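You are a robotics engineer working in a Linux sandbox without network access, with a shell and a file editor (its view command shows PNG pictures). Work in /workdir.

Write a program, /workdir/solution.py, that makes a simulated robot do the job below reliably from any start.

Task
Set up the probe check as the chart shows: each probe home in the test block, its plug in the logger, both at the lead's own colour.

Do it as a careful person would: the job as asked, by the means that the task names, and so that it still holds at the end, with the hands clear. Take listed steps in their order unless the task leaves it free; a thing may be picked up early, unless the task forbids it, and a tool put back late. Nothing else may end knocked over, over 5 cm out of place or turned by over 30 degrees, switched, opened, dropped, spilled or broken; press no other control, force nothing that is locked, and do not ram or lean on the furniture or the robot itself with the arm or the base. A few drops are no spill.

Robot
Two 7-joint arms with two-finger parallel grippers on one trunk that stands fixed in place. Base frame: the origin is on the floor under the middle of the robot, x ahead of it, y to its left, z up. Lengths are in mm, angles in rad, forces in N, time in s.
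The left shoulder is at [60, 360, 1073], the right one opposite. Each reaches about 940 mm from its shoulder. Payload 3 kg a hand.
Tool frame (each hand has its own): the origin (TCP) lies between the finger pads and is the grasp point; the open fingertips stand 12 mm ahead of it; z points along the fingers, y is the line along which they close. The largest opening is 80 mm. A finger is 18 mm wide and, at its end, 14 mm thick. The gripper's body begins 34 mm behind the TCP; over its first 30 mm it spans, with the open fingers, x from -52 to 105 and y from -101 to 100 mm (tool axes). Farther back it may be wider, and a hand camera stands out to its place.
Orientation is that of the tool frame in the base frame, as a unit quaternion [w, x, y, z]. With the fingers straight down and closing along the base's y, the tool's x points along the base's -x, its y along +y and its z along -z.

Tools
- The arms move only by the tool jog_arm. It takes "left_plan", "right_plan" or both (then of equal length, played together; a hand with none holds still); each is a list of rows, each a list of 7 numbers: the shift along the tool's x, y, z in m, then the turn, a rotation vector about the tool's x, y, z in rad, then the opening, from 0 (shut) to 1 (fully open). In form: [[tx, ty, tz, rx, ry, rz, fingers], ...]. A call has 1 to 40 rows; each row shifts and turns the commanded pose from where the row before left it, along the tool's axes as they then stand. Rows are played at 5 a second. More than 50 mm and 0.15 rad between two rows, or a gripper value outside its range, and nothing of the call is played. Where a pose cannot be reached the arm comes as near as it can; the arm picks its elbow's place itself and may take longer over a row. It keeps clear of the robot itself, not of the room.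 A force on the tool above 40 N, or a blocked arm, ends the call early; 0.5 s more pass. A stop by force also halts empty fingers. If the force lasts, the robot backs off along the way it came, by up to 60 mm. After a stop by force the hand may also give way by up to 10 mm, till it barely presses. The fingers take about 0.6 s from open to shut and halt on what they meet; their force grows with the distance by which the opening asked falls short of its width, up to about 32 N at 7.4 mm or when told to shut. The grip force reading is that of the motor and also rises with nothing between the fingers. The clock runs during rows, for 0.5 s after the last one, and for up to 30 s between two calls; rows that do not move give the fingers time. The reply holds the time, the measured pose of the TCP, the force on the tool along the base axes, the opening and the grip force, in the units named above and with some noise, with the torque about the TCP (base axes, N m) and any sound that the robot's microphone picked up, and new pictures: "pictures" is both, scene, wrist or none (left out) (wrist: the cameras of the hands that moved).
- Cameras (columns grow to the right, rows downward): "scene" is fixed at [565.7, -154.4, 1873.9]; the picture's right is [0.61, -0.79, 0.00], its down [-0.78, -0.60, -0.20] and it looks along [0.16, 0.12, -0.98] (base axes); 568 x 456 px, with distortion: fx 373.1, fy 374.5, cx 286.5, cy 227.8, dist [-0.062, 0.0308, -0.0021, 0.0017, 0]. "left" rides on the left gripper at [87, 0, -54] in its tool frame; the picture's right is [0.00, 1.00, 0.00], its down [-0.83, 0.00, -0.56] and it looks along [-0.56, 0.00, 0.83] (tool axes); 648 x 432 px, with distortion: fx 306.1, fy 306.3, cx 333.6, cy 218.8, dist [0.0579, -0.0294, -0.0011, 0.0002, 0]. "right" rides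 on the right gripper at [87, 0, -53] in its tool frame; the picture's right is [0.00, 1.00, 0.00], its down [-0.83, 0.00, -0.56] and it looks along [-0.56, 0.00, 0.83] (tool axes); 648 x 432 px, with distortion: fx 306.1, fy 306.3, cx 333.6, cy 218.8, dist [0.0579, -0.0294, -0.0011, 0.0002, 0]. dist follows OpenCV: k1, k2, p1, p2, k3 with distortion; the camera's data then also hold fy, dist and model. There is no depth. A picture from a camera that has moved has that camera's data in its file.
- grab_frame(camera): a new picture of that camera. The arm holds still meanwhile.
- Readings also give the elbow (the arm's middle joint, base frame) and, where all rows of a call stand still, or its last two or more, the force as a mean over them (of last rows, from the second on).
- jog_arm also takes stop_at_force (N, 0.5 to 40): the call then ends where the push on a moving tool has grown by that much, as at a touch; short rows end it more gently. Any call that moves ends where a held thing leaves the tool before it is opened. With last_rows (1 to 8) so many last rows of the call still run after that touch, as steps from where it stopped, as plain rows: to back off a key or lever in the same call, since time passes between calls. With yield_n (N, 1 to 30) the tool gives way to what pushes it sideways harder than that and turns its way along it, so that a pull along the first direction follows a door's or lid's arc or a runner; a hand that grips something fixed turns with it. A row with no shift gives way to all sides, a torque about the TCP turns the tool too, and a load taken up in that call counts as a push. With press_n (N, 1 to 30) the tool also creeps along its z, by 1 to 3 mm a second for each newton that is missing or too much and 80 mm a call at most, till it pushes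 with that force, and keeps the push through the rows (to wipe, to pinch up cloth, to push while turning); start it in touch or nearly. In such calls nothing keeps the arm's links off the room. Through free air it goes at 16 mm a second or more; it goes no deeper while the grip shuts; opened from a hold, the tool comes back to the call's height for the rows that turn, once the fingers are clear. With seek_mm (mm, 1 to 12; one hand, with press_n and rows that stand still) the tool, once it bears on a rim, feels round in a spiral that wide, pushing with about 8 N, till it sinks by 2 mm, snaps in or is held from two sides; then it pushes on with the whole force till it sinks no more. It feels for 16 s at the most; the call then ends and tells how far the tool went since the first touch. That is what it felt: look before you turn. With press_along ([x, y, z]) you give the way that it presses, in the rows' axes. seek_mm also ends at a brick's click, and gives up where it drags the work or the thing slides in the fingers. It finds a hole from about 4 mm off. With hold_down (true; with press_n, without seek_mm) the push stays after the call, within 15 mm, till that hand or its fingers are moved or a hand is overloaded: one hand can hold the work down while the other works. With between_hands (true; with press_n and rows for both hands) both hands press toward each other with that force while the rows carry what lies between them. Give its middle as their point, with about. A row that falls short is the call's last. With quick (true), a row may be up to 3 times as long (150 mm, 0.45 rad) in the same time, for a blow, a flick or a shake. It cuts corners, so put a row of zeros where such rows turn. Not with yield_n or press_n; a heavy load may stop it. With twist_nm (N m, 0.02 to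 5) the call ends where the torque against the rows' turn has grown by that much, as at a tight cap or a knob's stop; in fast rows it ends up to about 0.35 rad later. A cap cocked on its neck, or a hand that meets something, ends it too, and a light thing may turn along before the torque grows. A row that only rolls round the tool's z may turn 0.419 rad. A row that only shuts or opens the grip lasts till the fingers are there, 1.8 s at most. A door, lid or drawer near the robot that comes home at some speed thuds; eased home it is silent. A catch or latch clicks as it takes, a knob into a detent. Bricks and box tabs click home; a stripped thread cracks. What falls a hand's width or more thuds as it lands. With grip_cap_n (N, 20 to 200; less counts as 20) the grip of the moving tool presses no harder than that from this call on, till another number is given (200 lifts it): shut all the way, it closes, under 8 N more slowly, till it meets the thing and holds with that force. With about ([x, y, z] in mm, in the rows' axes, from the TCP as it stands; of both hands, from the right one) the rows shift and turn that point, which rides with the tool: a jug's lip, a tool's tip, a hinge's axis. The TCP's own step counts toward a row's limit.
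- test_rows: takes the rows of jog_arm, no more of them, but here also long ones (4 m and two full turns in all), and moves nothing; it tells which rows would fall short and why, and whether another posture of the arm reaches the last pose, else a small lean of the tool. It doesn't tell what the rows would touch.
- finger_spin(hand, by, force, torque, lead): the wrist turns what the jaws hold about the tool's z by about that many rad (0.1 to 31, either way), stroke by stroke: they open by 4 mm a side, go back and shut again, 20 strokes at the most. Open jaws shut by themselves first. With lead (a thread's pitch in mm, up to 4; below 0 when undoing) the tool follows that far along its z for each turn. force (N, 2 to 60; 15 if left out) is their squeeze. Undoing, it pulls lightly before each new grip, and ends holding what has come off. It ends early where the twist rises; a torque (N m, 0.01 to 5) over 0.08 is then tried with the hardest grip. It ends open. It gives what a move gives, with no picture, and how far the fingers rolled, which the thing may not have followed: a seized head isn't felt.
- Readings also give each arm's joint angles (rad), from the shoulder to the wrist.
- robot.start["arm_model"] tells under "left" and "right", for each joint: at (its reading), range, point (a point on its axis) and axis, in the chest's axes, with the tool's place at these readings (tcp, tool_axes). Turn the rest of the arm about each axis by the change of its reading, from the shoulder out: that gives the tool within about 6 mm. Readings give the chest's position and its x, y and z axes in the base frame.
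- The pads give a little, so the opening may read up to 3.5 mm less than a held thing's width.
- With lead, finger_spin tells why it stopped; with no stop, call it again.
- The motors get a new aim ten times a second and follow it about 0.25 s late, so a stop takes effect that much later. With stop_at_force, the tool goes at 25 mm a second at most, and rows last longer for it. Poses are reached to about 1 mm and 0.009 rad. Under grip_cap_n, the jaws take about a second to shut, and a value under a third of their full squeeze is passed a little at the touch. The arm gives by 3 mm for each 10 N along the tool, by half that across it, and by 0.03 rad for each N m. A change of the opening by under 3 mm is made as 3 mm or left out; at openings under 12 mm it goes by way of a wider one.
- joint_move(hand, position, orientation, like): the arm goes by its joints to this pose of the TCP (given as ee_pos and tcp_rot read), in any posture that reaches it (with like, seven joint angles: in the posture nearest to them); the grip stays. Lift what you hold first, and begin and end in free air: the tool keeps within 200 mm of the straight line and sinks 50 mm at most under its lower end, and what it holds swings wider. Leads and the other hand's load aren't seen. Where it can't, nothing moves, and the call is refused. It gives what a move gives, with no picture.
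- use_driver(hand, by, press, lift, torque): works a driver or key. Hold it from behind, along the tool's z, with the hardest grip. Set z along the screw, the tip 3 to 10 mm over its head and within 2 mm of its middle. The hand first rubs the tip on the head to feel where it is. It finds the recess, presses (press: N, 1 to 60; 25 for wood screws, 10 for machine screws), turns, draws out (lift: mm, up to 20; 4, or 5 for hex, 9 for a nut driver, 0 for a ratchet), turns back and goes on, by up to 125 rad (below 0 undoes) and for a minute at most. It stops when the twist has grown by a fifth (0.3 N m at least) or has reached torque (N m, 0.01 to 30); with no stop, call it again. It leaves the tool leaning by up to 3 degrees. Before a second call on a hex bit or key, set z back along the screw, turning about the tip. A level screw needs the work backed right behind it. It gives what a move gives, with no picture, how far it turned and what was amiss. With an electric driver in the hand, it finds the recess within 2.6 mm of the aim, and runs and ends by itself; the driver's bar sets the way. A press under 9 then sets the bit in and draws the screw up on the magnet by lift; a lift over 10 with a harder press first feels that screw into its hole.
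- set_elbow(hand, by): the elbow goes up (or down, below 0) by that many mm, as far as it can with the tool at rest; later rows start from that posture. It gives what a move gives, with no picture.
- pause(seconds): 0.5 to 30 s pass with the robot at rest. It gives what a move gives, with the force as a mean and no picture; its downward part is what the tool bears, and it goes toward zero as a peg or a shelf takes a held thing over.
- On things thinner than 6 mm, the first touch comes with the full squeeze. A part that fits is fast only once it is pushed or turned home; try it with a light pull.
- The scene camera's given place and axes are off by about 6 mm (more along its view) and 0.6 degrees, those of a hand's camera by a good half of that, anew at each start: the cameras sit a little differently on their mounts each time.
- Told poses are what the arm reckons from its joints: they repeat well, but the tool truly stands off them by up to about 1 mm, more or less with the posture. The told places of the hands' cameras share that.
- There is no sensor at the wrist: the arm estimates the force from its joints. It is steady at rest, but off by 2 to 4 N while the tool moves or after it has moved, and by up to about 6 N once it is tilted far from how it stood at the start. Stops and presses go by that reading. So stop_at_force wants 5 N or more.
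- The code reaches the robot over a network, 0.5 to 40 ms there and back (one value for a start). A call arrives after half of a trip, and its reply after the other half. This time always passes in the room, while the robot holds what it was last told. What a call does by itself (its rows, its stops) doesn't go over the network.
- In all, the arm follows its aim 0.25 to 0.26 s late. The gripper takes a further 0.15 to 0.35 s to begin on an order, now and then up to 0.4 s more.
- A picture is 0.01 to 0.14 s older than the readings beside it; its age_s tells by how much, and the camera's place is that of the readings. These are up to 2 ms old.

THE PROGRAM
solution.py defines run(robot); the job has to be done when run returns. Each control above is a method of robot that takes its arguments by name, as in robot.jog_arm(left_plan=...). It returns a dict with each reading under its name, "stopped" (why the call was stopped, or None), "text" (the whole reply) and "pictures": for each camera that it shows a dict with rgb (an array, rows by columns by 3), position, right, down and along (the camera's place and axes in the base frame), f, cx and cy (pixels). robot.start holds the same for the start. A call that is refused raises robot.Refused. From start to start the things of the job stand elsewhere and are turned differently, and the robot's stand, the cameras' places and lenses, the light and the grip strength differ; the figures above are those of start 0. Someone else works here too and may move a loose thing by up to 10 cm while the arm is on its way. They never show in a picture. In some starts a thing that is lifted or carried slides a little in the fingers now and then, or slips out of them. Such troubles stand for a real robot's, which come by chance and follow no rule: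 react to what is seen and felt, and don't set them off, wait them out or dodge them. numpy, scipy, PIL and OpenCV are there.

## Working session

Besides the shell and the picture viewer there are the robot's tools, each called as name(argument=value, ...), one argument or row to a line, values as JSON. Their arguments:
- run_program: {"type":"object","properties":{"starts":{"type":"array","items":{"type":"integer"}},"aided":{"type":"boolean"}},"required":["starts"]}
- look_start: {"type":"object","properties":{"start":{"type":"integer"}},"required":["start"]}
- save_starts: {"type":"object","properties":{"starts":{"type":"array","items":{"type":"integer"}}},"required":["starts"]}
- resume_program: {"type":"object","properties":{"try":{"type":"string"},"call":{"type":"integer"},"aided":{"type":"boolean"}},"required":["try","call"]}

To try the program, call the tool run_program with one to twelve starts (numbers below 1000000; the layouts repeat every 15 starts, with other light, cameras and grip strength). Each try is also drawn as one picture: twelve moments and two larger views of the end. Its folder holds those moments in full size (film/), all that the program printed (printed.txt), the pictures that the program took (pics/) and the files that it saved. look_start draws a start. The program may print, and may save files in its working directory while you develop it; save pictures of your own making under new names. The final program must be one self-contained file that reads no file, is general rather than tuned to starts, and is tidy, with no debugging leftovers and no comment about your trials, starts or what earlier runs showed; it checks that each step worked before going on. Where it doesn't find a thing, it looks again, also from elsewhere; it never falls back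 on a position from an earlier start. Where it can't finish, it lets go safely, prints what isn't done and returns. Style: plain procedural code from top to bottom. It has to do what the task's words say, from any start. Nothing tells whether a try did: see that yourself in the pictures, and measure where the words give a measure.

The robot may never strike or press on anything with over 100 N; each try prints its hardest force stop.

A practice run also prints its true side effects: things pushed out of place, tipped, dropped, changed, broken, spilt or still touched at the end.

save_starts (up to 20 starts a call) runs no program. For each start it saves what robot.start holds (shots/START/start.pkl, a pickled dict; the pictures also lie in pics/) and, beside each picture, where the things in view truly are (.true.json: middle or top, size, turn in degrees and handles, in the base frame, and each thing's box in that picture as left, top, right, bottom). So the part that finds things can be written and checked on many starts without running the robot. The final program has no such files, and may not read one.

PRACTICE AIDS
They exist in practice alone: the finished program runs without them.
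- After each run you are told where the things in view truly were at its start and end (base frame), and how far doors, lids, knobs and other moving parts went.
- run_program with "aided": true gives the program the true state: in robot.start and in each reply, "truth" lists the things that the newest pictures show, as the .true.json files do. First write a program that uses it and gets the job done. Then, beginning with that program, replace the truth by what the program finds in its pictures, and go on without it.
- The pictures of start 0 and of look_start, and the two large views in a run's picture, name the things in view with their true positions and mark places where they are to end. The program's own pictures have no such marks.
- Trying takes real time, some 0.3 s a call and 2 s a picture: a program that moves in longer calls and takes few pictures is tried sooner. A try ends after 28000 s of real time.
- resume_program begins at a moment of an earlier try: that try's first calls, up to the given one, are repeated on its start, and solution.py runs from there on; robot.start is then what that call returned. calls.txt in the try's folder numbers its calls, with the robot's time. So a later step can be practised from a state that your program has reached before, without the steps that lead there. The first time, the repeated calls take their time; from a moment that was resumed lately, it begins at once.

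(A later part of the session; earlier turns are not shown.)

View /workdir/pics/a.png

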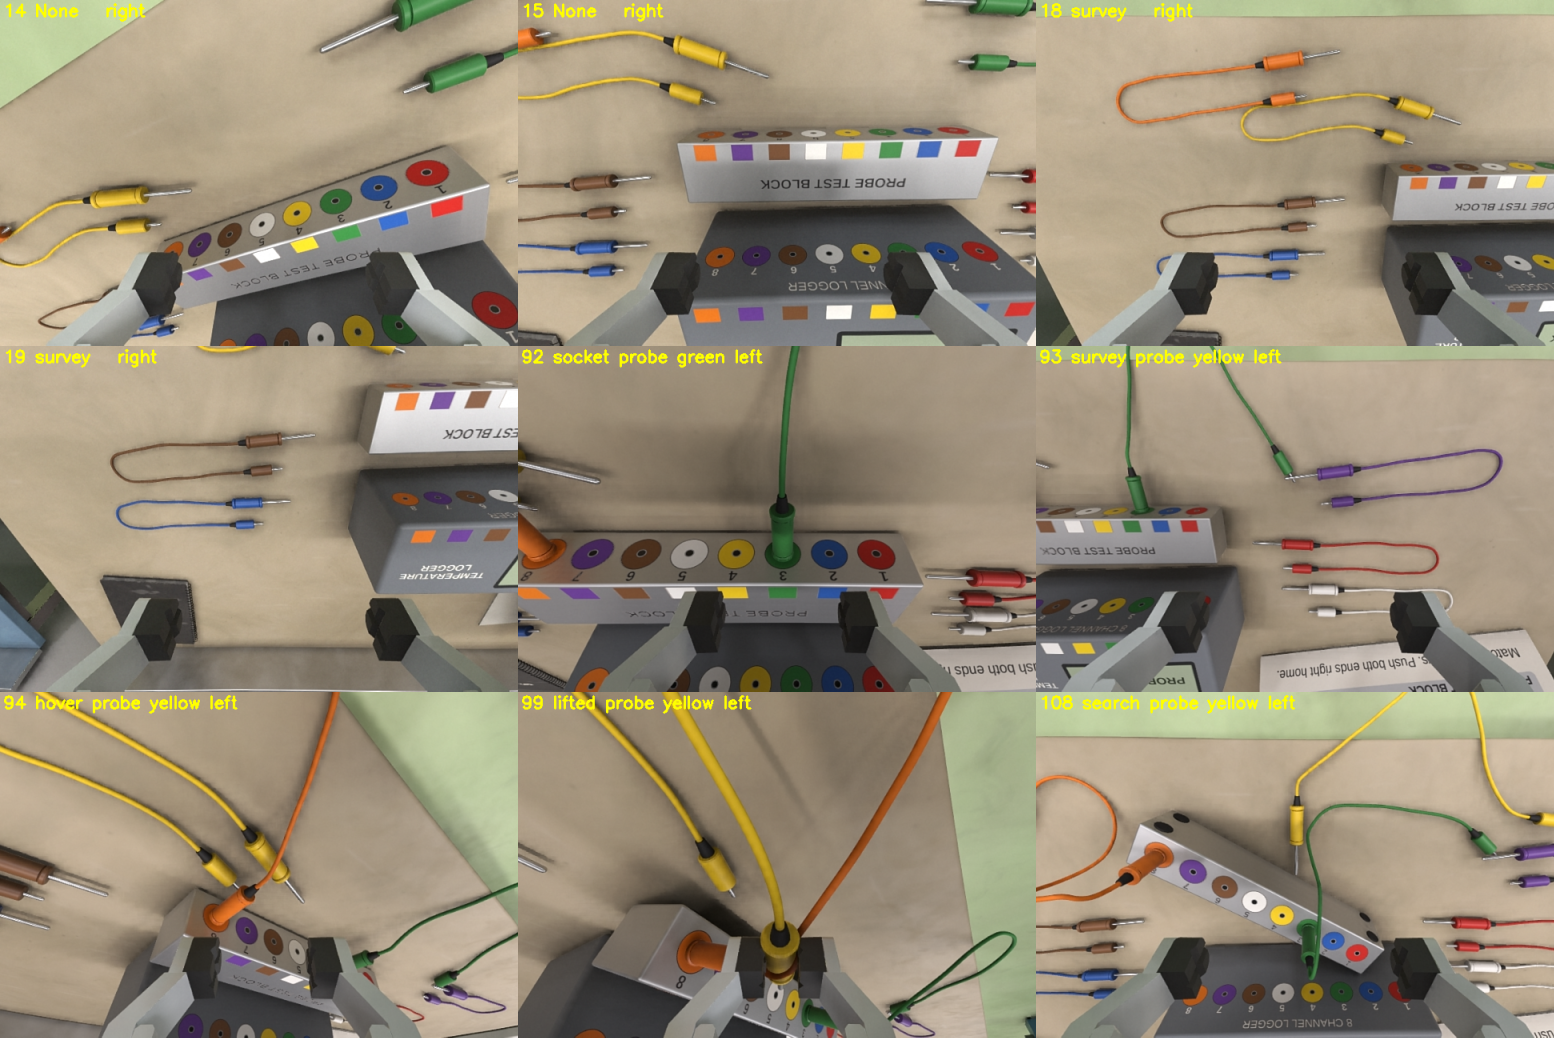

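```bash
cd /workdir && cat build.sh && wc -l dev/p*.py dev/debug.py && cat dev/p1_look.py
```

```text
#!/bin/bash
# build.sh [final]
cd /workdir
if [ "$1" = final ]; then cat dev/p[0-9]_*.py | grep -v '#DEBUG$' > solution.py; else cat dev/p[0-9]_*.py dev/debug.py > solution.py; fi
python -m py_compile solution.py
  459 dev/p1_look.py
  167 dev/p2_move.py
  278 dev/p3_pick.py
  450 dev/p4_seat.py
   18 dev/prof.py
   15 dev/pushes.py
   55 dev/debug.py
 1442 total
"""Set up the probe check: each probe into the test block and its plug into the logger, colour by colour.

Lengths are in mm and angles in rad, in the base frame. A hand's attitude is (yaw, pitch, roll), all zero with the
fingers down and the camera on the robot's side. An end's pose is (x, y, z, heading, tilt) of the middle of its grip.
"""
import cv2
import numpy as np
from scipy.optimize import linear_sum_assignment
from scipy.spatial.transform import Rotation

DEG = np.pi / 180
UP = np.array([0.0, 0.0, 1.0])
SIDE = {"left": 1, "right": -1}
OTHER = {"left": "right", "right": "left"}
TABLE = 740.0
SPACING = 32.0
DISC = 12.3
HOME = 2.5

# The block takes the probes, the logger the plugs: height of the sockets, of the top above them, and so on.
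UNITS = {
    "probe": dict(height=22.0, top=24.25, label=9.65, depth=60.0, width=136.0),
    "plug": dict(height=80.0, top=45.4, label=13.1, depth=95.0, width=136.0),
}
# Half length and radius of an end's grip, length of its pin, how deep that goes in freely, and how high to aim it.
ENDS = {
    "probe": dict(half=21.3, radius=7.3, pin=39.1, free=25.0, aim=0.5),
    "plug": dict(half=13.5, radius=6.4, pin=13.3, free=5.0, aim=-0.6),
}
CORD = dict(half=12.0, radius=2.0)
# Hue in degrees and its tolerance, range of saturation, range of log brightness: all against the bare table.
COLOURS = {
    "red": (-3, 15, 0.5, 9.0, -9.0, 9.0),
    "blue": (232, 22, 0.4, 9.0, -9.0, 9.0),
    "green": (148, 25, 0.35, 9.0, -9.0, 9.0),
    "yellow": (86, 11, 0.45, 9.0, -9.0, 9.0),
    "white": (243, 30, 0.07, 0.33, -0.25, 9.0),
    "brown": (24, 30, 0.11, 0.56, -1.6, -0.08),
    "purple": (292, 24, 0.35, 9.0, -9.0, 9.0),
    "orange": (48, 20, 0.45, 9.0, -0.9, 9.0),
}

world = {}


# ---------------------------------------------------------------- geometry and fitting

def unit(vectors):
    return vectors / (np.linalg.norm(vectors, axis=-1, keepdims=True) + 1e-9)


def ramp(x, low, high):
    return np.clip((x - low) / (high - low), 0.0, 1.0)


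def direction(heading, tilt=0.0):
    heading, tilt = np.broadcast_arrays(heading, tilt)
    return np.stack([np.cos(heading) * np.cos(tilt), np.sin(heading) * np.cos(tilt), np.sin(tilt)], -1)


def nearest_turn(angle, near):
    return angle + 2 * np.pi * np.round((near - angle) / (2 * np.pi))


def combinations(*choices):
    return np.stack(np.meshgrid(*choices, indexing="ij"), -1).reshape(-1, len(choices)).astype(float)


def grid(x0, x1, y0, y1, z, step):
    x, y = np.meshgrid(np.arange(x0, x1, step), np.arange(y0, y1, step), indexing="ij")
    return np.stack([x, y, np.full(x.shape, z)], -1).astype(float)


def solve(residuals, prior, spread, start, tolerance, rounds=6):
    """Robust Gauss-Newton fit of pixel residuals, held to a prior."""
    x, spread = np.array(start, float), np.asarray(spread, float)
    for _ in range(rounds):
        r = residuals(x)
        jacobian = np.array([(residuals(x + 1e-3 * s) - r) / 1e-3 for s in np.diag(spread)]).T
        weights = 0.25 / (1 + (r / tolerance) ** 2)
        normal = (jacobian.T * weights) @ jacobian + np.eye(len(x))
        x -= spread * np.linalg.solve(normal, jacobian.T @ (weights * r) + (x - prior) / spread)
    return x


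def climb(score, start, spread, rounds=8, count=200):
    """Random search that narrows down on the best scores."""
    random, best, spread = np.random.default_rng(0), np.array(start, float), np.array(spread, float)
    for _ in range(rounds):
        trials = best + spread * random.standard_normal((count, len(best)))
        trials[0] = best
        elite = trials[np.argsort(-score(trials))[:count // 8]]
        best, spread = elite.mean(0), 0.3 * spread + 0.7 * elite.std(0)
    return best, float(score(best[None])[0])


# ---------------------------------------------------------------- pictures

def with_fix(view, fix):
    """The view with its camera shifted (mm) and turned (centirad) from where it is told to be."""
    return dict(view, position=view["told"] + fix[:3] @ view["told_axes"],
                axes=Rotation.from_rotvec(fix[3:6] / 100).as_matrix() @ view["told_axes"])


def plain_view(picture, fix):
    u, _, v = np.linalg.svd(np.array([picture[k] for k in ("right", "down", "along")], float))
    rgb = cv2.GaussianBlur(np.asarray(picture["rgb"], np.float32), (0, 0), 0.6)
    return with_fix(dict(picture, rgb=rgb, told=np.array(picture["position"], float), told_axes=u @ v), fix)


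def project(view, points):
    q = (points - view["position"]) @ view["axes"].T
    depth = np.maximum(q[..., 2], 1e-3)
    x, y = np.clip(q[..., 0] / depth, -1.5, 1.5), np.clip(q[..., 1] / depth, -1.5, 1.5)
    k1, k2, p1, p2, k3 = view["dist"]
    r = x * x + y * y
    s = 1 + r * (k1 + r * (k2 + r * k3))
    u = x * s + 2 * p1 * x * y + p2 * (r + 2 * x * x)
    v = y * s + p1 * (r + 2 * y * y) + 2 * p2 * x * y
    return np.stack([view["f"] * u + view["cx"], view["fy"] * v + view["cy"]], -1)


def sample(image, pixels, outside=0.0):
    flat = pixels.reshape(-1, 2).astype(np.float32)
    count = len(flat)
    flat = np.pad(flat, ((0, 512 - count % 512), (0, 0))).reshape(-1, 512, 2)
    values = cv2.remap(image, flat, None, cv2.INTER_LINEAR, borderValue=(outside,) * 4)
    return values.reshape((-1,) + image.shape[2:])[:count].reshape(pixels.shape[:-1] + image.shape[2:])


def chroma(rgb):
    logs = np.log(rgb + 4.0)
    return np.stack([logs[..., 0] - logs[..., 1], logs[..., 1] - logs[..., 2]], -1)


def table_colour(view):
    """The commonest colour on the table's top: the white balance for this camera."""
    colours = sample(view["rgb"], project(view, grid(520, 900, -450, 450, TABLE, 5)), -1e3).reshape(-1, 3)
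    colours = colours[colours.min(1) > 50]
    tints = chroma(colours)
    centre = np.median(tints, 0)
    for share in (60, 45, 30, 30):
        distance = np.linalg.norm(tints - centre, axis=1)
        near = distance <= np.percentile(distance, share)
        centre = tints[near].mean(0)
    return np.median(colours[near], 0)


def add_shades(view, table):
    """Adds to the view how much each pixel looks like each lead's colour, like black and like bare table."""
    tint = chroma(view["rgb"]) - chroma(table)
    hue, saturation = np.arctan2(tint[..., 1], tint[..., 0]) / DEG, np.hypot(tint[..., 0], tint[..., 1])
    value, bare = np.log(view["rgb"].max(2) + 4.0), saturation < 0.05
    value -= np.median(value[bare]) if bare.mean() > 0.15 else np.log(0.9 * table.max())
    view.update(soft=np.sqrt(view["rgb"]), value=value.astype(np.float32), shades={})
    view["vivid"] = ramp(np.linalg.norm(tint + [0.05, 0.12], axis=2), 0.15, 0.45).astype(np.float32)
    view["black"] = (ramp(value, -0.5, -1.2) * ramp(saturation, 0.7, 0.4)).astype(np.float32)
    view["bare"] = (ramp(saturation, 0.14, 0.07) * ramp(value, -1.2, -0.8)).astype(np.float32)
    for name, (centre, width, least, most, darkest, brightest) in COLOURS.items():
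        shade = ramp(np.abs((hue - centre + 180) % 360 - 180), 1.25 * width, 0.75 * width)
        shade *= ramp(saturation, 0.7 * least, 1.3 * least) * ramp(saturation, 1.15 * most, 0.85 * most)
        shade *= ramp(value, darkest - 0.2, darkest + 0.2) * ramp(value, brightest + 0.1, brightest - 0.1)
        view["shades"][name] = shade.astype(np.float32)
    return view


def find_edges(view, pixels, across, span, width=1.5):
    """The strongest edge within span of each pixel, along the given directions, and whether it is a clear one."""
    steps = np.reshape(span, (-1, 1)) * np.linspace(-1, 1, 41) + np.zeros((len(pixels), 1))
    lines, half = pixels[:, None] + steps[..., None] * across[:, None], 0.5 * across[:, None]
    slope = np.linalg.norm(sample(view["soft"], lines + half, np.nan) - sample(view["soft"], lines - half, np.nan), axis=2)
    inside, slope = np.isfinite(slope).all(1), np.nan_to_num(slope) + 1e-4
    peak = steps[np.arange(len(steps)), slope.argmax(1)]
    weights = slope ** 3 * (np.abs(steps - peak[:, None]) < np.reshape(width, (-1, 1)))
    found = pixels + ((weights * steps).sum(1) / weights.sum(1))[:, None] * across
    return found, inside & (slope.max(1) > 0.25) & (np.abs(peak) < 0.95 * span)


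# ---------------------------------------------------------------- the rows of sockets: (x, y, z, yaw) of their middles

def row_axes(row):
    return np.array([direction(row[3]), direction(row[3] + np.pi / 2), UP])


def socket_place(kind, colour):
    row = world["rows"][kind]
    return row[:3] + SPACING * (3.5 - world["order"][kind].index(colour)) * row_axes(row)[1]


def row_marks(kind):
    """Points on each socket's coloured disc and on its label on the top, in the row's axes."""
    shape = UNITS[kind]
    marks = [(0, 9.5 * np.cos(a), 9.5 * np.sin(a)) for a in np.arange(4) * np.pi / 2]
    marks += [(shape["label"] + a, b, shape["top"]) for a in (-4.5, 4.5) for b in (-6.5, 6.5)]
    return np.array(marks) + SPACING * (3.5 - np.arange(8))[:, None, None] * [0, 1, 0]


def search_row(view, kind):
    """The best place for a row of eight evenly spaced patches of colour, and its score."""
    shape, step, layers = UNITS[kind], 2.0, []
    for height in (shape["height"], shape["height"] + shape["top"]):
        points = grid(450, 1050, -450, 450, TABLE + height, step)
        layers.append(cv2.GaussianBlur(sample(view["vivid"], project(view, points)), (0, 0), 0.8))
    best = (None, -np.inf)
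    for yaw in np.arange(-30, 30.1, 1.5) * DEG:
        score = 0.0
        for layer, back, spread in zip(layers, (0.0, shape["label"]), (7.0, 5.0)):
            kernel = np.zeros((101, 161), np.float32)
            marks = [(SPACING * (k - 3.5) + side, 1 / 16) for k in range(8) for side in (-spread, spread)]
            for along, weight in marks + [(SPACING * (k - 3), -1 / 7) for k in range(7)]:
                spot = (along * direction(yaw + np.pi / 2) + back * direction(yaw)) / step
                kernel[50 + round(spot[0]), 80 + round(spot[1])] += weight
            score = score + cv2.filter2D(layer, -1, kernel, borderType=cv2.BORDER_CONSTANT) / 2
        at = np.unravel_index(score.argmax(), score.shape)
        if score[at] > best[1]:
            best = (np.array([*points[at][:2], TABLE + shape["height"], yaw]), float(score[at]))
    return best


def read_colours(view, kind, row):
    """Gives each socket its colour; the row may be a socket or two off. Returns row, colours and how well they match."""
    best = (row, None, -1.0)
    for shift in (0, -1, 1, -2, 2):
        moved = row + [*(shift * SPACING * row_axes(row)[1]), 0]
        pixels = project(view, moved[:3] + row_marks(kind) @ row_axes(moved))
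        match = np.array([sample(shade, pixels).mean(1) for shade in view["shades"].values()]).T
        sockets, colours = linear_sum_assignment(-match)
        if match[sockets, colours].mean() > best[2]:
            best = (moved, [list(COLOURS)[c] for c in colours], match[sockets, colours].mean())
    return best


def row_outline(kind):
    shape, points, normals = UNITS[kind], [], []
    for k in range(8):
        middle = np.array([0.0, SPACING * (3.5 - k), 0.0])
        for angle in np.arange(32) * np.pi / 16:
            normals.append([0.0, np.cos(angle), np.sin(angle)])
            points.append(middle + DISC * np.array(normals[-1]))
        for along in (-0.6, -0.2, 0.2, 0.6):
            for a, b in ((1, along), (-1, along), (along, 1), (along, -1)):
                normals.append([int(a), int(b), 0.0])
                points.append(middle + [shape["label"] + 7.0 * a, 9.0 * b, shape["top"]])
    return np.array(points), np.array(normals)


def trace_row(view, kind, row, reach):
    """Where the outlines of the discs and labels show in the picture, within reach (mm) of their expected places."""
    local, normals = row_outline(kind)
    points, normals = row[:3] + local @ row_axes(row), normals @ row_axes(row)
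    tangents = np.cross(normals, np.where(local[:, 2:] > DISC + 1, UP, row_axes(row)[0]))
    pixels = project(view, points)
    across = unit(project(view, points + 0.5 * tangents) - pixels)[:, ::-1] * [1, -1]
    scale = np.sum((project(view, points + normals) - pixels) * across, 1)
    across, scale = across * np.sign(scale)[:, None], np.abs(scale)
    found, clear = find_edges(view, pixels, across, np.maximum(reach * scale, 2.0), np.maximum(0.6 * scale, 1.5))
    gap = np.maximum(1.2 * scale, 2.0)[:, None] * across
    for k, colour in enumerate(world["order"][kind]):
        part, shade = slice(48 * k, 48 * k + 48), view["shades"][colour]
        clear[part] &= sample(shade, found[part] - gap[part]) - sample(shade, found[part] + gap[part]) > 0.4
    clear &= scale > 0.3
    return local[clear], found[clear], across[clear]


def row_misfit(view, row, edges):
    local, found, across = edges
    return np.sum((project(view, row[:3] + local @ row_axes(row)) - found) * across, 1)


def refine_row(view, kind, start, spread):
    """The row's pose near a first guess, the edges that show it, and how many of them fit (0 if too few do)."""
    row = start
    for reach in (3.5, 2.0, 1.0):
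        edges = trace_row(view, kind, row, reach)
        row = solve(lambda r: row_misfit(view, r, edges), start, spread, row, reach / 3, 4)
    fitting = np.sum(np.abs(row_misfit(view, row, edges)) < 1.1)
    return row, edges, fitting * (fitting >= max(35, 0.65 * len(edges[0])))


def fit_row(view, kind):
    """The row's pose in this picture and the edges that show it, or None. It counts as moved only if that fits clearly better."""
    last, marks = world["rows"][kind], row_marks(kind)
    near, far = np.arange(-14, 14.1, 1.0), np.arange(-130, 130.1, 3.25)
    best = refine_row(view, kind, last, [0.8, 0.8, 0.4, 0.005])
    for trials in (combinations(near, near, [0], [0]), combinations(far, far, [0], np.arange(-24, 25, 3) * DEG)):
        score = []
        for turn in np.unique(trials[:, 3]):
            rows = last + trials[trials[:, 3] == turn]
            points = rows[:, None, None, :3] + marks @ row_axes(rows[0])
            seen = [sample(view["shades"][c], project(view, points[:, k])) for k, c in enumerate(world["order"][kind])]
            score.append(np.c_[np.sum(seen, (0, 2)), rows])
        score = np.concatenate(score)
        moved = refine_row(view, kind, score[score[:, 0] >= score[:, 0].max() - 0.3, 1:].mean(0), [4.0, 4.0, 1.0, 0.02])
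        best = moved if moved[2] > max(best[2] + 15, 50) else best
        if best[2]:
            return best[:2]
    return None


def unit_box(kind):
    """Middle, axes and half sizes of the block or the logger."""
    shape, row = UNITS[kind], world["rows"][kind]
    tall = shape["height"] + shape["top"]
    middle = np.array([*(row[:3] + shape["depth"] / 2 * row_axes(row)[0])[:2], TABLE + tall / 2])
    return middle, row_axes(row), np.array([shape["depth"] / 2, shape["width"], tall / 2])


def surfaces(height):
    """Grids of points at this height over the table, over the block's top and over the logger's."""
    tops = [middle + grid(-half[0], half[0], -half[1], half[1], half[2] + height, 1.5) @ axes
            for middle, axes, half in map(unit_box, UNITS)]
    return [grid(460, 1030, -750, 750, TABLE + height, 1.5)] + tops


def hidden(view, points):
    """Whether the block or the logger stands between the camera and each point."""
    result = np.zeros(points.shape[:-1], bool)
    for kind in UNITS:
        middle, axes, half = unit_box(kind)
        start, way = (view["position"] - middle) @ axes.T, (points - view["position"]) @ axes.T + 1e-9
        low, high = (-half - start) / way, (half - start) / way
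        result |= np.minimum(low, high).max(-1) < np.minimum(np.maximum(low, high).min(-1), 1.0)
    return result


# ---------------------------------------------------------------- the ends of the leads

def end_score(view, colour, kind, poses):
    """How well the picture shows this end at each of the poses: about 1.6 at best."""
    half, radius, pin = (ENDS[kind][k] for k in ("half", "radius", "pin"))
    centres, along = poses[:, :3], direction(poses[:, 3], poses[:, 4])
    sight = unit(centres - view["position"])
    across = unit(np.cross(along, sight))
    ahead = np.sign(np.sum(along * sight, 1))[:, None] * np.cross(along, across)
    axes = np.stack([along, across, ahead], 1)

    def read(image, points):
        return sample(image, project(view, centres[:, None] + np.array(points) @ axes))

    shade, stations = view["shades"][colour], np.linspace(1.2 - half, half - 1.2, 7)
    grip = read(shade, [(s, k * (radius - 1.5), 0) for s in stations for k in (-1, 0, 1)]).mean(1)
    beside = read(shade, [(s, k * (radius + 1.3), 0) for s in stations for k in (-1, 1)]).mean(1)
    beyond = read(shade, [(s * (half + d), k * 4, s * 0.7 * radius) for k in (-1, 1) for s, d in ((1, 1.5), (1, 5), (-1, 1.5))])
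    boot = read(view["black"], [(-half - s, k * 1.2, -2) for s in (2, 5, 8) for k in (-1, 1)]).mean(1)
    lines = read(view["value"], [(s, k, 0) for s in np.linspace(half + 6, half + pin - 2, 5) for k in (-5, -1, 0, 1, 5)])
    lines = lines.reshape(-1, 5, 5)
    metal = ramp(np.abs(lines[..., 1:4] - lines[..., [0, 4]].mean(2, keepdims=True)).mean(2), 0.0, 0.25).mean(1)
    return grip * (1 + 0.5 * boot + 0.2 * metal) - 0.6 * beside - 0.5 * beyond.mean(1)


def spot_ends(view, colour):
    """Everything in the picture that may be an end of this lead, lying on the table or on a unit; the best first."""
    found = []
    for points, doubt in zip(surfaces(7.0), (0.0, 0.25, 0.25)):
        plan = cv2.blur(sample(view["shades"][colour], project(view, points)), (7, 7))
        count, labels = cv2.connectedComponents((plan > 0.62).astype(np.uint8))
        for blob in (points[labels == label] for label in range(1, count)):
            if not 8 < len(blob) < 900 or hidden(view, blob).mean() > 0.5:
                continue
            middle, tries = blob.mean(0), []
            main = np.linalg.svd(blob - middle, full_matrices=False)[2][0]
            for kind, shape in ENDS.items():
                for turn in (0, np.pi):
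                    start = [*middle[:2], middle[2] - 7.0 + shape["radius"], np.arctan2(main[1], main[0]) + turn, 0.0]
                    pose, score = climb(lambda poses: end_score(view, colour, kind, poses), start, [5, 5, 0, 0.25, 0], 7, 120)
                    tries.append(dict(kind=kind, pose=pose, score=score - doubt))
            found.append(max(tries, key=lambda end: end["score"]))
    return sorted(found, key=lambda end: -end["score"])


def cord_pieces(view, colour, near):
    """Poses of short straight pieces of this lead's cord, on the table or on a unit; the nearest to a place first."""
    pieces = []
    for points in surfaces(CORD["radius"]):
        seen = ((sample(view["shades"][colour], project(view, points)) > 0.5) & ~hidden(view, points)).astype(np.uint8)
        thick = cv2.dilate(cv2.erode(seen, np.ones((6, 6), np.uint8)), np.ones((21, 21), np.uint8))
        cord = points[seen > thick]
        for point in cord[::5]:
            piece = cord[np.linalg.norm(cord - point, axis=1) < CORD["half"]]
            _, spread, axes = np.linalg.svd(piece - piece.mean(0))
            if len(piece) > 25 and spread[0] > 3.5 * spread[1] and all(np.linalg.norm(p[:3] - point) > 15 for p in pieces):
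                pieces.append(np.r_[piece.mean(0), np.arctan2(axes[0, 1], axes[0, 0]), 0.0])
    return sorted(pieces, key=lambda piece: np.linalg.norm(piece[:2] - near[:2]))


def end_outline(kind):
    """Marks on an end's outline as the holding hand sees it: station, radius, angle, whether lengthwise, and part."""
    half, rim, pin = ENDS[kind]["half"], ENDS[kind]["radius"] + 0.28, ENDS[kind]["pin"]
    marks = [(-half, 4.0, a, 0, 0) for a in np.linspace(-95, 95, 13)]
    marks += [(-half - 10.3 * t, 4.0 - 1.33 * t, a, 1, 0) for t in (0.25, 0.45, 0.65, 0.85) for a in (-108, 108)]
    marks += [(1.05 - half, rim, s * a, 0, 1) for a in np.linspace(85, 140, 8) for s in (-1, 1)]
    marks += [(-half - 10.3, 1.75, a, 0, 1) for a in (-30, -10, 10, 30)]
    marks += [(half - (2.6 if kind == "probe" else 0.4), rim, a, 0, 2) for a in np.linspace(-50, 50, 13)]
    if kind == "probe":
        marks += [(half + pin - d, 1.9, a, 1, 2) for d in (3, 6, 9, 12) for a in (-88, 88)]
        marks += [(half + pin, 1.5, a, 0, 2) for a in (-25, 0, 25)]
    return np.array(marks) * [1, 1, DEG, 1, 1]


def outline_pixels(view, marks, poses):
    """Where the marks show for each pose, and the outward direction across the outline there."""
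    centres, along = poses[:, None, :3], direction(poses[:, 3], poses[:, 4])[:, None]
    side = unit(np.cross(along, view["position"] - centres))
    station, radius, angle, lengthwise = (marks[:, i, None] for i in range(4))
    out = np.cos(angle) * np.cross(side, along) + np.sin(angle) * side
    points = centres + station * along + radius * out
    tangents = np.where(lengthwise, along + 0.13 * out * (station < 0), np.cross(along, out))
    pixels = project(view, points)
    across = unit(project(view, points + 0.2 * tangents) - pixels)[..., ::-1] * [1, -1]
    return pixels, across * np.sign(np.sum((project(view, points + 0.2 * out) - pixels) * across, -1))[..., None]


def outline_score(view, marks, poses, gap=1.5):
    pixels, across = outline_pixels(view, marks, poses)
    step = sample(view["soft"], pixels + gap * across) - sample(view["soft"], pixels - gap * across)
    step = np.where(marks[:, 4] == 0, np.maximum(step.max(-1), 0), np.linalg.norm(step, axis=-1))
    return (step / (step + 1.0)).mean(1)


def fit_held(view, kind, guess):
    """The pose of an end between the fingers, found near the guess or farther off, and the share of its outline seen."""
    marks, half = end_outline(kind), ENDS[kind]["half"]
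    rear = guess[:3] - half * direction(guess[3], guess[4])
    sight = unit(rear - view["position"])
    side = unit(np.cross(direction(guess[3], guess[4]), sight))

    def poses(x):
        angles = guess[3:] + x[:, 3:]
        return np.c_[rear + x[:, :3] @ [side, np.cross(side, sight), sight] + half * direction(*angles.T), angles]

    def misfit(x):
        return np.sum((outline_pixels(view, marks, poses(x[None]))[0][0] - found) * across, 1) * clear

    back, fits = marks[marks[:, 4] < 2], []
    trials = combinations([-0.7, 0, 0.7], np.arange(-12, 12.1, 0.4), np.arange(-9, 9.1, 3), [0], np.array([-22, -10, 0, 10]) * DEG)
    far = trials[np.argmax(outline_score(view, back, poses(trials), 2.0))]
    far, _ = climb(lambda x: outline_score(view, back, poses(x)), far, [0.3, 0.3, 2.0, 0, 0.1], 6)
    for start, tilts in ((np.zeros(5), np.arange(-2.4, 2.5, 0.3)), (far, np.arange(-8.1, 8.2, 0.3))):
        trials = start + combinations([-0.3, 0, 0.3], [-0.3, 0, 0.3], [0], np.arange(-2, 2.1, 0.5) * DEG, tilts * DEG)
        x = trials[np.argmax(outline_score(view, marks, poses(trials)))]
        for span in (2.2, 1.8):
            pixels, across = (v[0] for v in outline_pixels(view, marks, poses(x[None])))
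            found, clear = find_edges(dict(soft=view["rgb"] / 10), pixels, across, span)
            x = solve(lambda x: 4 * misfit(x), np.zeros(5), [1, 5, 4, 0.03, 0.15], x, 2.0, 4)
        fits.append((poses(x[None])[0], np.mean(clear & (np.abs(misfit(x)) < 0.6))))
    return fits[int(fits[1][1] > fits[0][1] + 0.05)]


def in_socket(view, kind, colour):
    """How far the end stands out from its home in the socket and its pose, or None if it is not seen there."""
    shape, marks = ENDS[kind], end_outline(kind)
    out, yaw, droop = combinations(np.arange(-2, shape["pin"] - 4, 0.5), np.linspace(-1, 1, 7), (0.7, 1.0)).T
    play = np.where(shape["pin"] - out < shape["free"], 0.75 / (shape["pin"] - out), 0.0)
    angles = np.stack([world["rows"][kind][3] + yaw * play, droop * play], 1)
    poses = np.c_[socket_place(kind, colour) - (shape["half"] + out)[:, None] * direction(*angles.T), angles]
    score = outline_score(view, marks[marks[:, 4] < 2], poses) + 0.3 * end_score(view, colour, kind, poses)
    best = score.argmax()
    note("in socket", colour, kind, out[best], (poses[best, 3:] - [world["rows"][kind][3], 0]) / DEG, poses[best, :3], score[best].round(2))  #DEBUG
    return (out[best], poses[best]) if score[best] > 0.55 else None
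```

```bash
cd /workdir && cat dev/p2_move.py
```

```text
# ---------------------------------------------------------------- moving the hands

UPRIGHT = [0.0, -0.6, 0.0, 2.75, 0.0, 1.0, 0.0]


def orientation(angles):
    angles = np.asarray(angles, float)
    turns = Rotation.from_euler("ZYX", angles.reshape(-1, 3) * [1, -1, 1])
    return turns.as_matrix().reshape(angles.shape + (3,)) * [-1.0, 1.0, -1.0]


def bearing(hand, position):
    return np.arctan2(position[..., 1] - 360.0 * SIDE[hand], position[..., 0] - 60.0)


def wrist_yaw(hand, position, yaw):
    """The same yaw, counted in the turn that the last joint can give."""
    return nearest_turn(yaw, bearing(hand, position) - 45 * DEG * SIDE[hand])


def spare_reach(hand, position, angles):
    """How many mm the arm has to spare at this pose; below zero it is out of reach or past the last joint's end."""
    fingers = orientation(angles)[..., 2]
    arm = position - 207.0 * fingers - [60.0, 360.0 * SIDE[hand], 1073.0]
    along = np.sum(arm * fingers, -1)
    spare = 719.4 - np.hypot(along, np.sqrt(np.sum(arm * arm, -1) - along ** 2) - 88.0)
    twist = np.abs(SIDE[hand] * (np.asarray(angles)[..., 0] - bearing(hand, position)) / DEG + 45)
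    return np.minimum(spare, 3 * (158 - twist))


def tool_pose(hand):
    reading = world["reading"]
    position = np.array(reading[hand + "_ee_pos"], float)
    w, x, y, z = reading[hand + "_tcp_rot"]
    axes = Rotation.from_quat([x, y, z, w]).as_matrix()
    angles = Rotation.from_matrix(axes * [-1.0, 1.0, -1.0]).as_euler("ZYX") * [1, -1, 1]
    angles[0] = nearest_turn(angles[0], bearing(hand, position) + SIDE[hand] * reading[hand + "_joint angles"][6])
    return position, angles


def holds(hand):
    return world["grip"][hand] == 0 and 9.0 < world["reading"][hand + "_opening"] < 15.0


def path_rows(hand, path, grip, step):
    (position, angles), rows = tool_pose(hand), []
    axes = orientation(angles)
    for goal, goal_angles in path:
        goal, goal_angles = np.asarray(goal, float), np.asarray(goal_angles, float)
        count = int(max(np.linalg.norm(goal - position) / step, np.linalg.norm(goal_angles - angles) / 0.13)) + 1
        for i in range(1, count + 1):
            after = orientation(angles + (goal_angles - angles) * i / count)
            shift, turn = (goal - position) @ axes / count / 1000, Rotation.from_matrix(axes.T @ after).as_rotvec()
            rows.append([*map(float, shift), *map(float, turn), grip])
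            axes = after
        position, angles = goal, goal_angles
    return rows


def move(hand, *path, opening=None, step=40.0, rest=0, picture=False, **options):
    """Takes the hand through the poses (position, angles) and then rests for some rows. Returns the reply."""
    grip = world["grip"][hand] if opening is None else float(opening) / 80.0
    rows = path_rows(hand, path, grip, step) + [[0.0] * 6 + [grip]] * rest
    for first in range(0, len(rows), 40):
        pictures = "wrist" if picture and first + 40 >= len(rows) else "none"
        reading = world["robot"].jog_arm(**{hand + "_plan": rows[first:first + 40]}, pictures=pictures, **options)
        world["reading"], world["grip"][hand] = reading, grip
        trace(hand, reading, path)  #DEBUG
        if reading["stopped"]:
            break
    return reading


def look(hand, *path, **options):
    """Moves the hand, lets it settle and returns what its camera sees."""
    reading = move(hand, *path, rest=3, picture=True, **options)
    if reading["stopped"]:
        reading = move(hand, rest=3, picture=True)
    view = plain_view(reading["pictures"][hand], world["fix"][hand])
    keep(hand, reading)  #DEBUG
    if hand not in world["table"]:
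        world["table"][hand] = table_colour(view)
    return add_shades(view, world["table"][hand])


def route(hand, position, angles, height=TABLE + 160):
    """A way to a pose that goes over the logger, and turns the hand only well in front of the chart."""
    start, attitude = tool_pose(hand)
    position, angles = np.asarray(position, float), np.asarray(angles, float)
    way = [([*start[:2], max(start[2], height)], attitude), ([min(start[0], 720), start[1], max(start[2], height)], attitude),
           ([min(position[0], 720), position[1], max(position[2], height)], angles),
           ([*position[:2], max(position[2], height)], angles), (position, angles)]
    before = [(start, attitude)] + way
    return [b for a, b in zip(before, way) if np.linalg.norm(np.subtract(a[0], b[0])) > 1 or b is way[2]]


def park(hand):
    """Takes the hand to the side, and sets its arm upright again if the elbow has swung out."""
    if world["parked"][hand]:
        return
    reading = move(hand, *route(hand, (390, 450 * SIDE[hand], TABLE + 290), (0, 0, 0)))
    world["parked"][hand] = not reading["stopped"]
    if world["parked"][hand] and abs(reading[hand + "_joint angles"][2]) > 0.4:
        try:
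            world["reading"] = world["robot"].joint_move(hand=hand, position=reading[hand + "_ee_pos"],
                                                         orientation=reading[hand + "_tcp_rot"], like=UPRIGHT)
            trace(hand, world["reading"], []); note("! posture", reading[hand + "_joint angles"][2], world["reading"][hand + "_joint angles"][2])  #DEBUG
        except world["robot"].Refused as refusal:
            print("The arm stays as it is:", refusal)


def use(hand):
    """Gets the other hand out of the way, and this one's arm into a good posture if it is empty."""
    park(OTHER[hand])
    if abs(world["reading"][hand + "_joint angles"][2]) > 1.0 and not holds(hand):
        park(hand)
    world["parked"][hand] = False


# ---------------------------------------------------------------- finding the block and the logger

def find_rows(hand, view):
    """Finds both rows and the order of their colours in a view that shows them whole."""
    found = {kind: read_colours(view, kind, search_row(view, kind)[0]) for kind in UNITS}
    note("rows", hand, [(f[0], round(float(f[2]), 2), "".join(c[0] for c in f[1])) for f in found.values()])  #DEBUG
    if min(match for _, _, match in found.values()) < 0.55:
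        return False
    world["rows"] = {kind: row for kind, (row, _, _) in found.items()}
    world["order"] = {kind: order for kind, (_, order, _) in found.items()}
    return True


def locate_units():
    for hand, y in (("left", 0), ("right", 0), ("left", 150), ("right", -150), ("left", 300), ("right", -300)):
        use(hand)
        if find_rows(hand, look(hand, *route(hand, (560, y, TABLE + 260), (0, 12 * DEG, 0)), opening=80)):
            return True
    return False


def calibrate(hand):
    """Finds how the hand's camera truly sits on its mount, from several views of the sockets."""
    use(hand)
    side, middle, seen = SIDE[hand], world["rows"]["probe"], []
    prior = x = np.r_[np.zeros(6), world["rows"]["probe"], world["rows"]["plug"]]
    for dx, dy, z, yaw, pitch, roll in ((-110, 30, 250, 0, 10, 0), (-80, 30, 140, 0, 8, 0), (-60, -20, 110, 25, 5, 0),
                                        (20, 40, 180, 0, -10, 0), (-50, 110, 110, -35, 10, 0), (-60, 70, 150, 0, 22, -15)):
        position = (middle[0] + dx, middle[1] + side * dy, TABLE + z)
        angles = np.array([side * yaw, pitch, side * roll]) * DEG
        view = look(hand, *([(position, angles)] if seen else route(hand, position, angles)), opening=80)
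        for i, kind in enumerate(UNITS):
            fit = fit_row(view, kind)
            if fit:
                seen.append((view, i, fit[1]))
        if not seen:
            continue

        def residuals(x):
            return np.concatenate([row_misfit(with_fix(v, x), x[6 + 4 * i:10 + 4 * i], edges) for v, i, edges in seen])

        x = solve(residuals, prior, [3, 3, 4, 0.6, 0.6, 0.6] + 2 * [20, 20, 1, 0.1], x, 2.0, 3)
        x = solve(residuals, prior, [3, 3, 4, 0.6, 0.6, 0.6] + 2 * [20, 20, 1, 0.1], x, 0.4, 5)
        world["fix"][hand], world["rows"] = x[:6], {"probe": x[6:10], "plug": x[10:14]}
    note("calibrated", hand, x, len(seen), np.median(np.abs(residuals(x))).round(2))  #DEBUG
    return len(seen) >= 6
```

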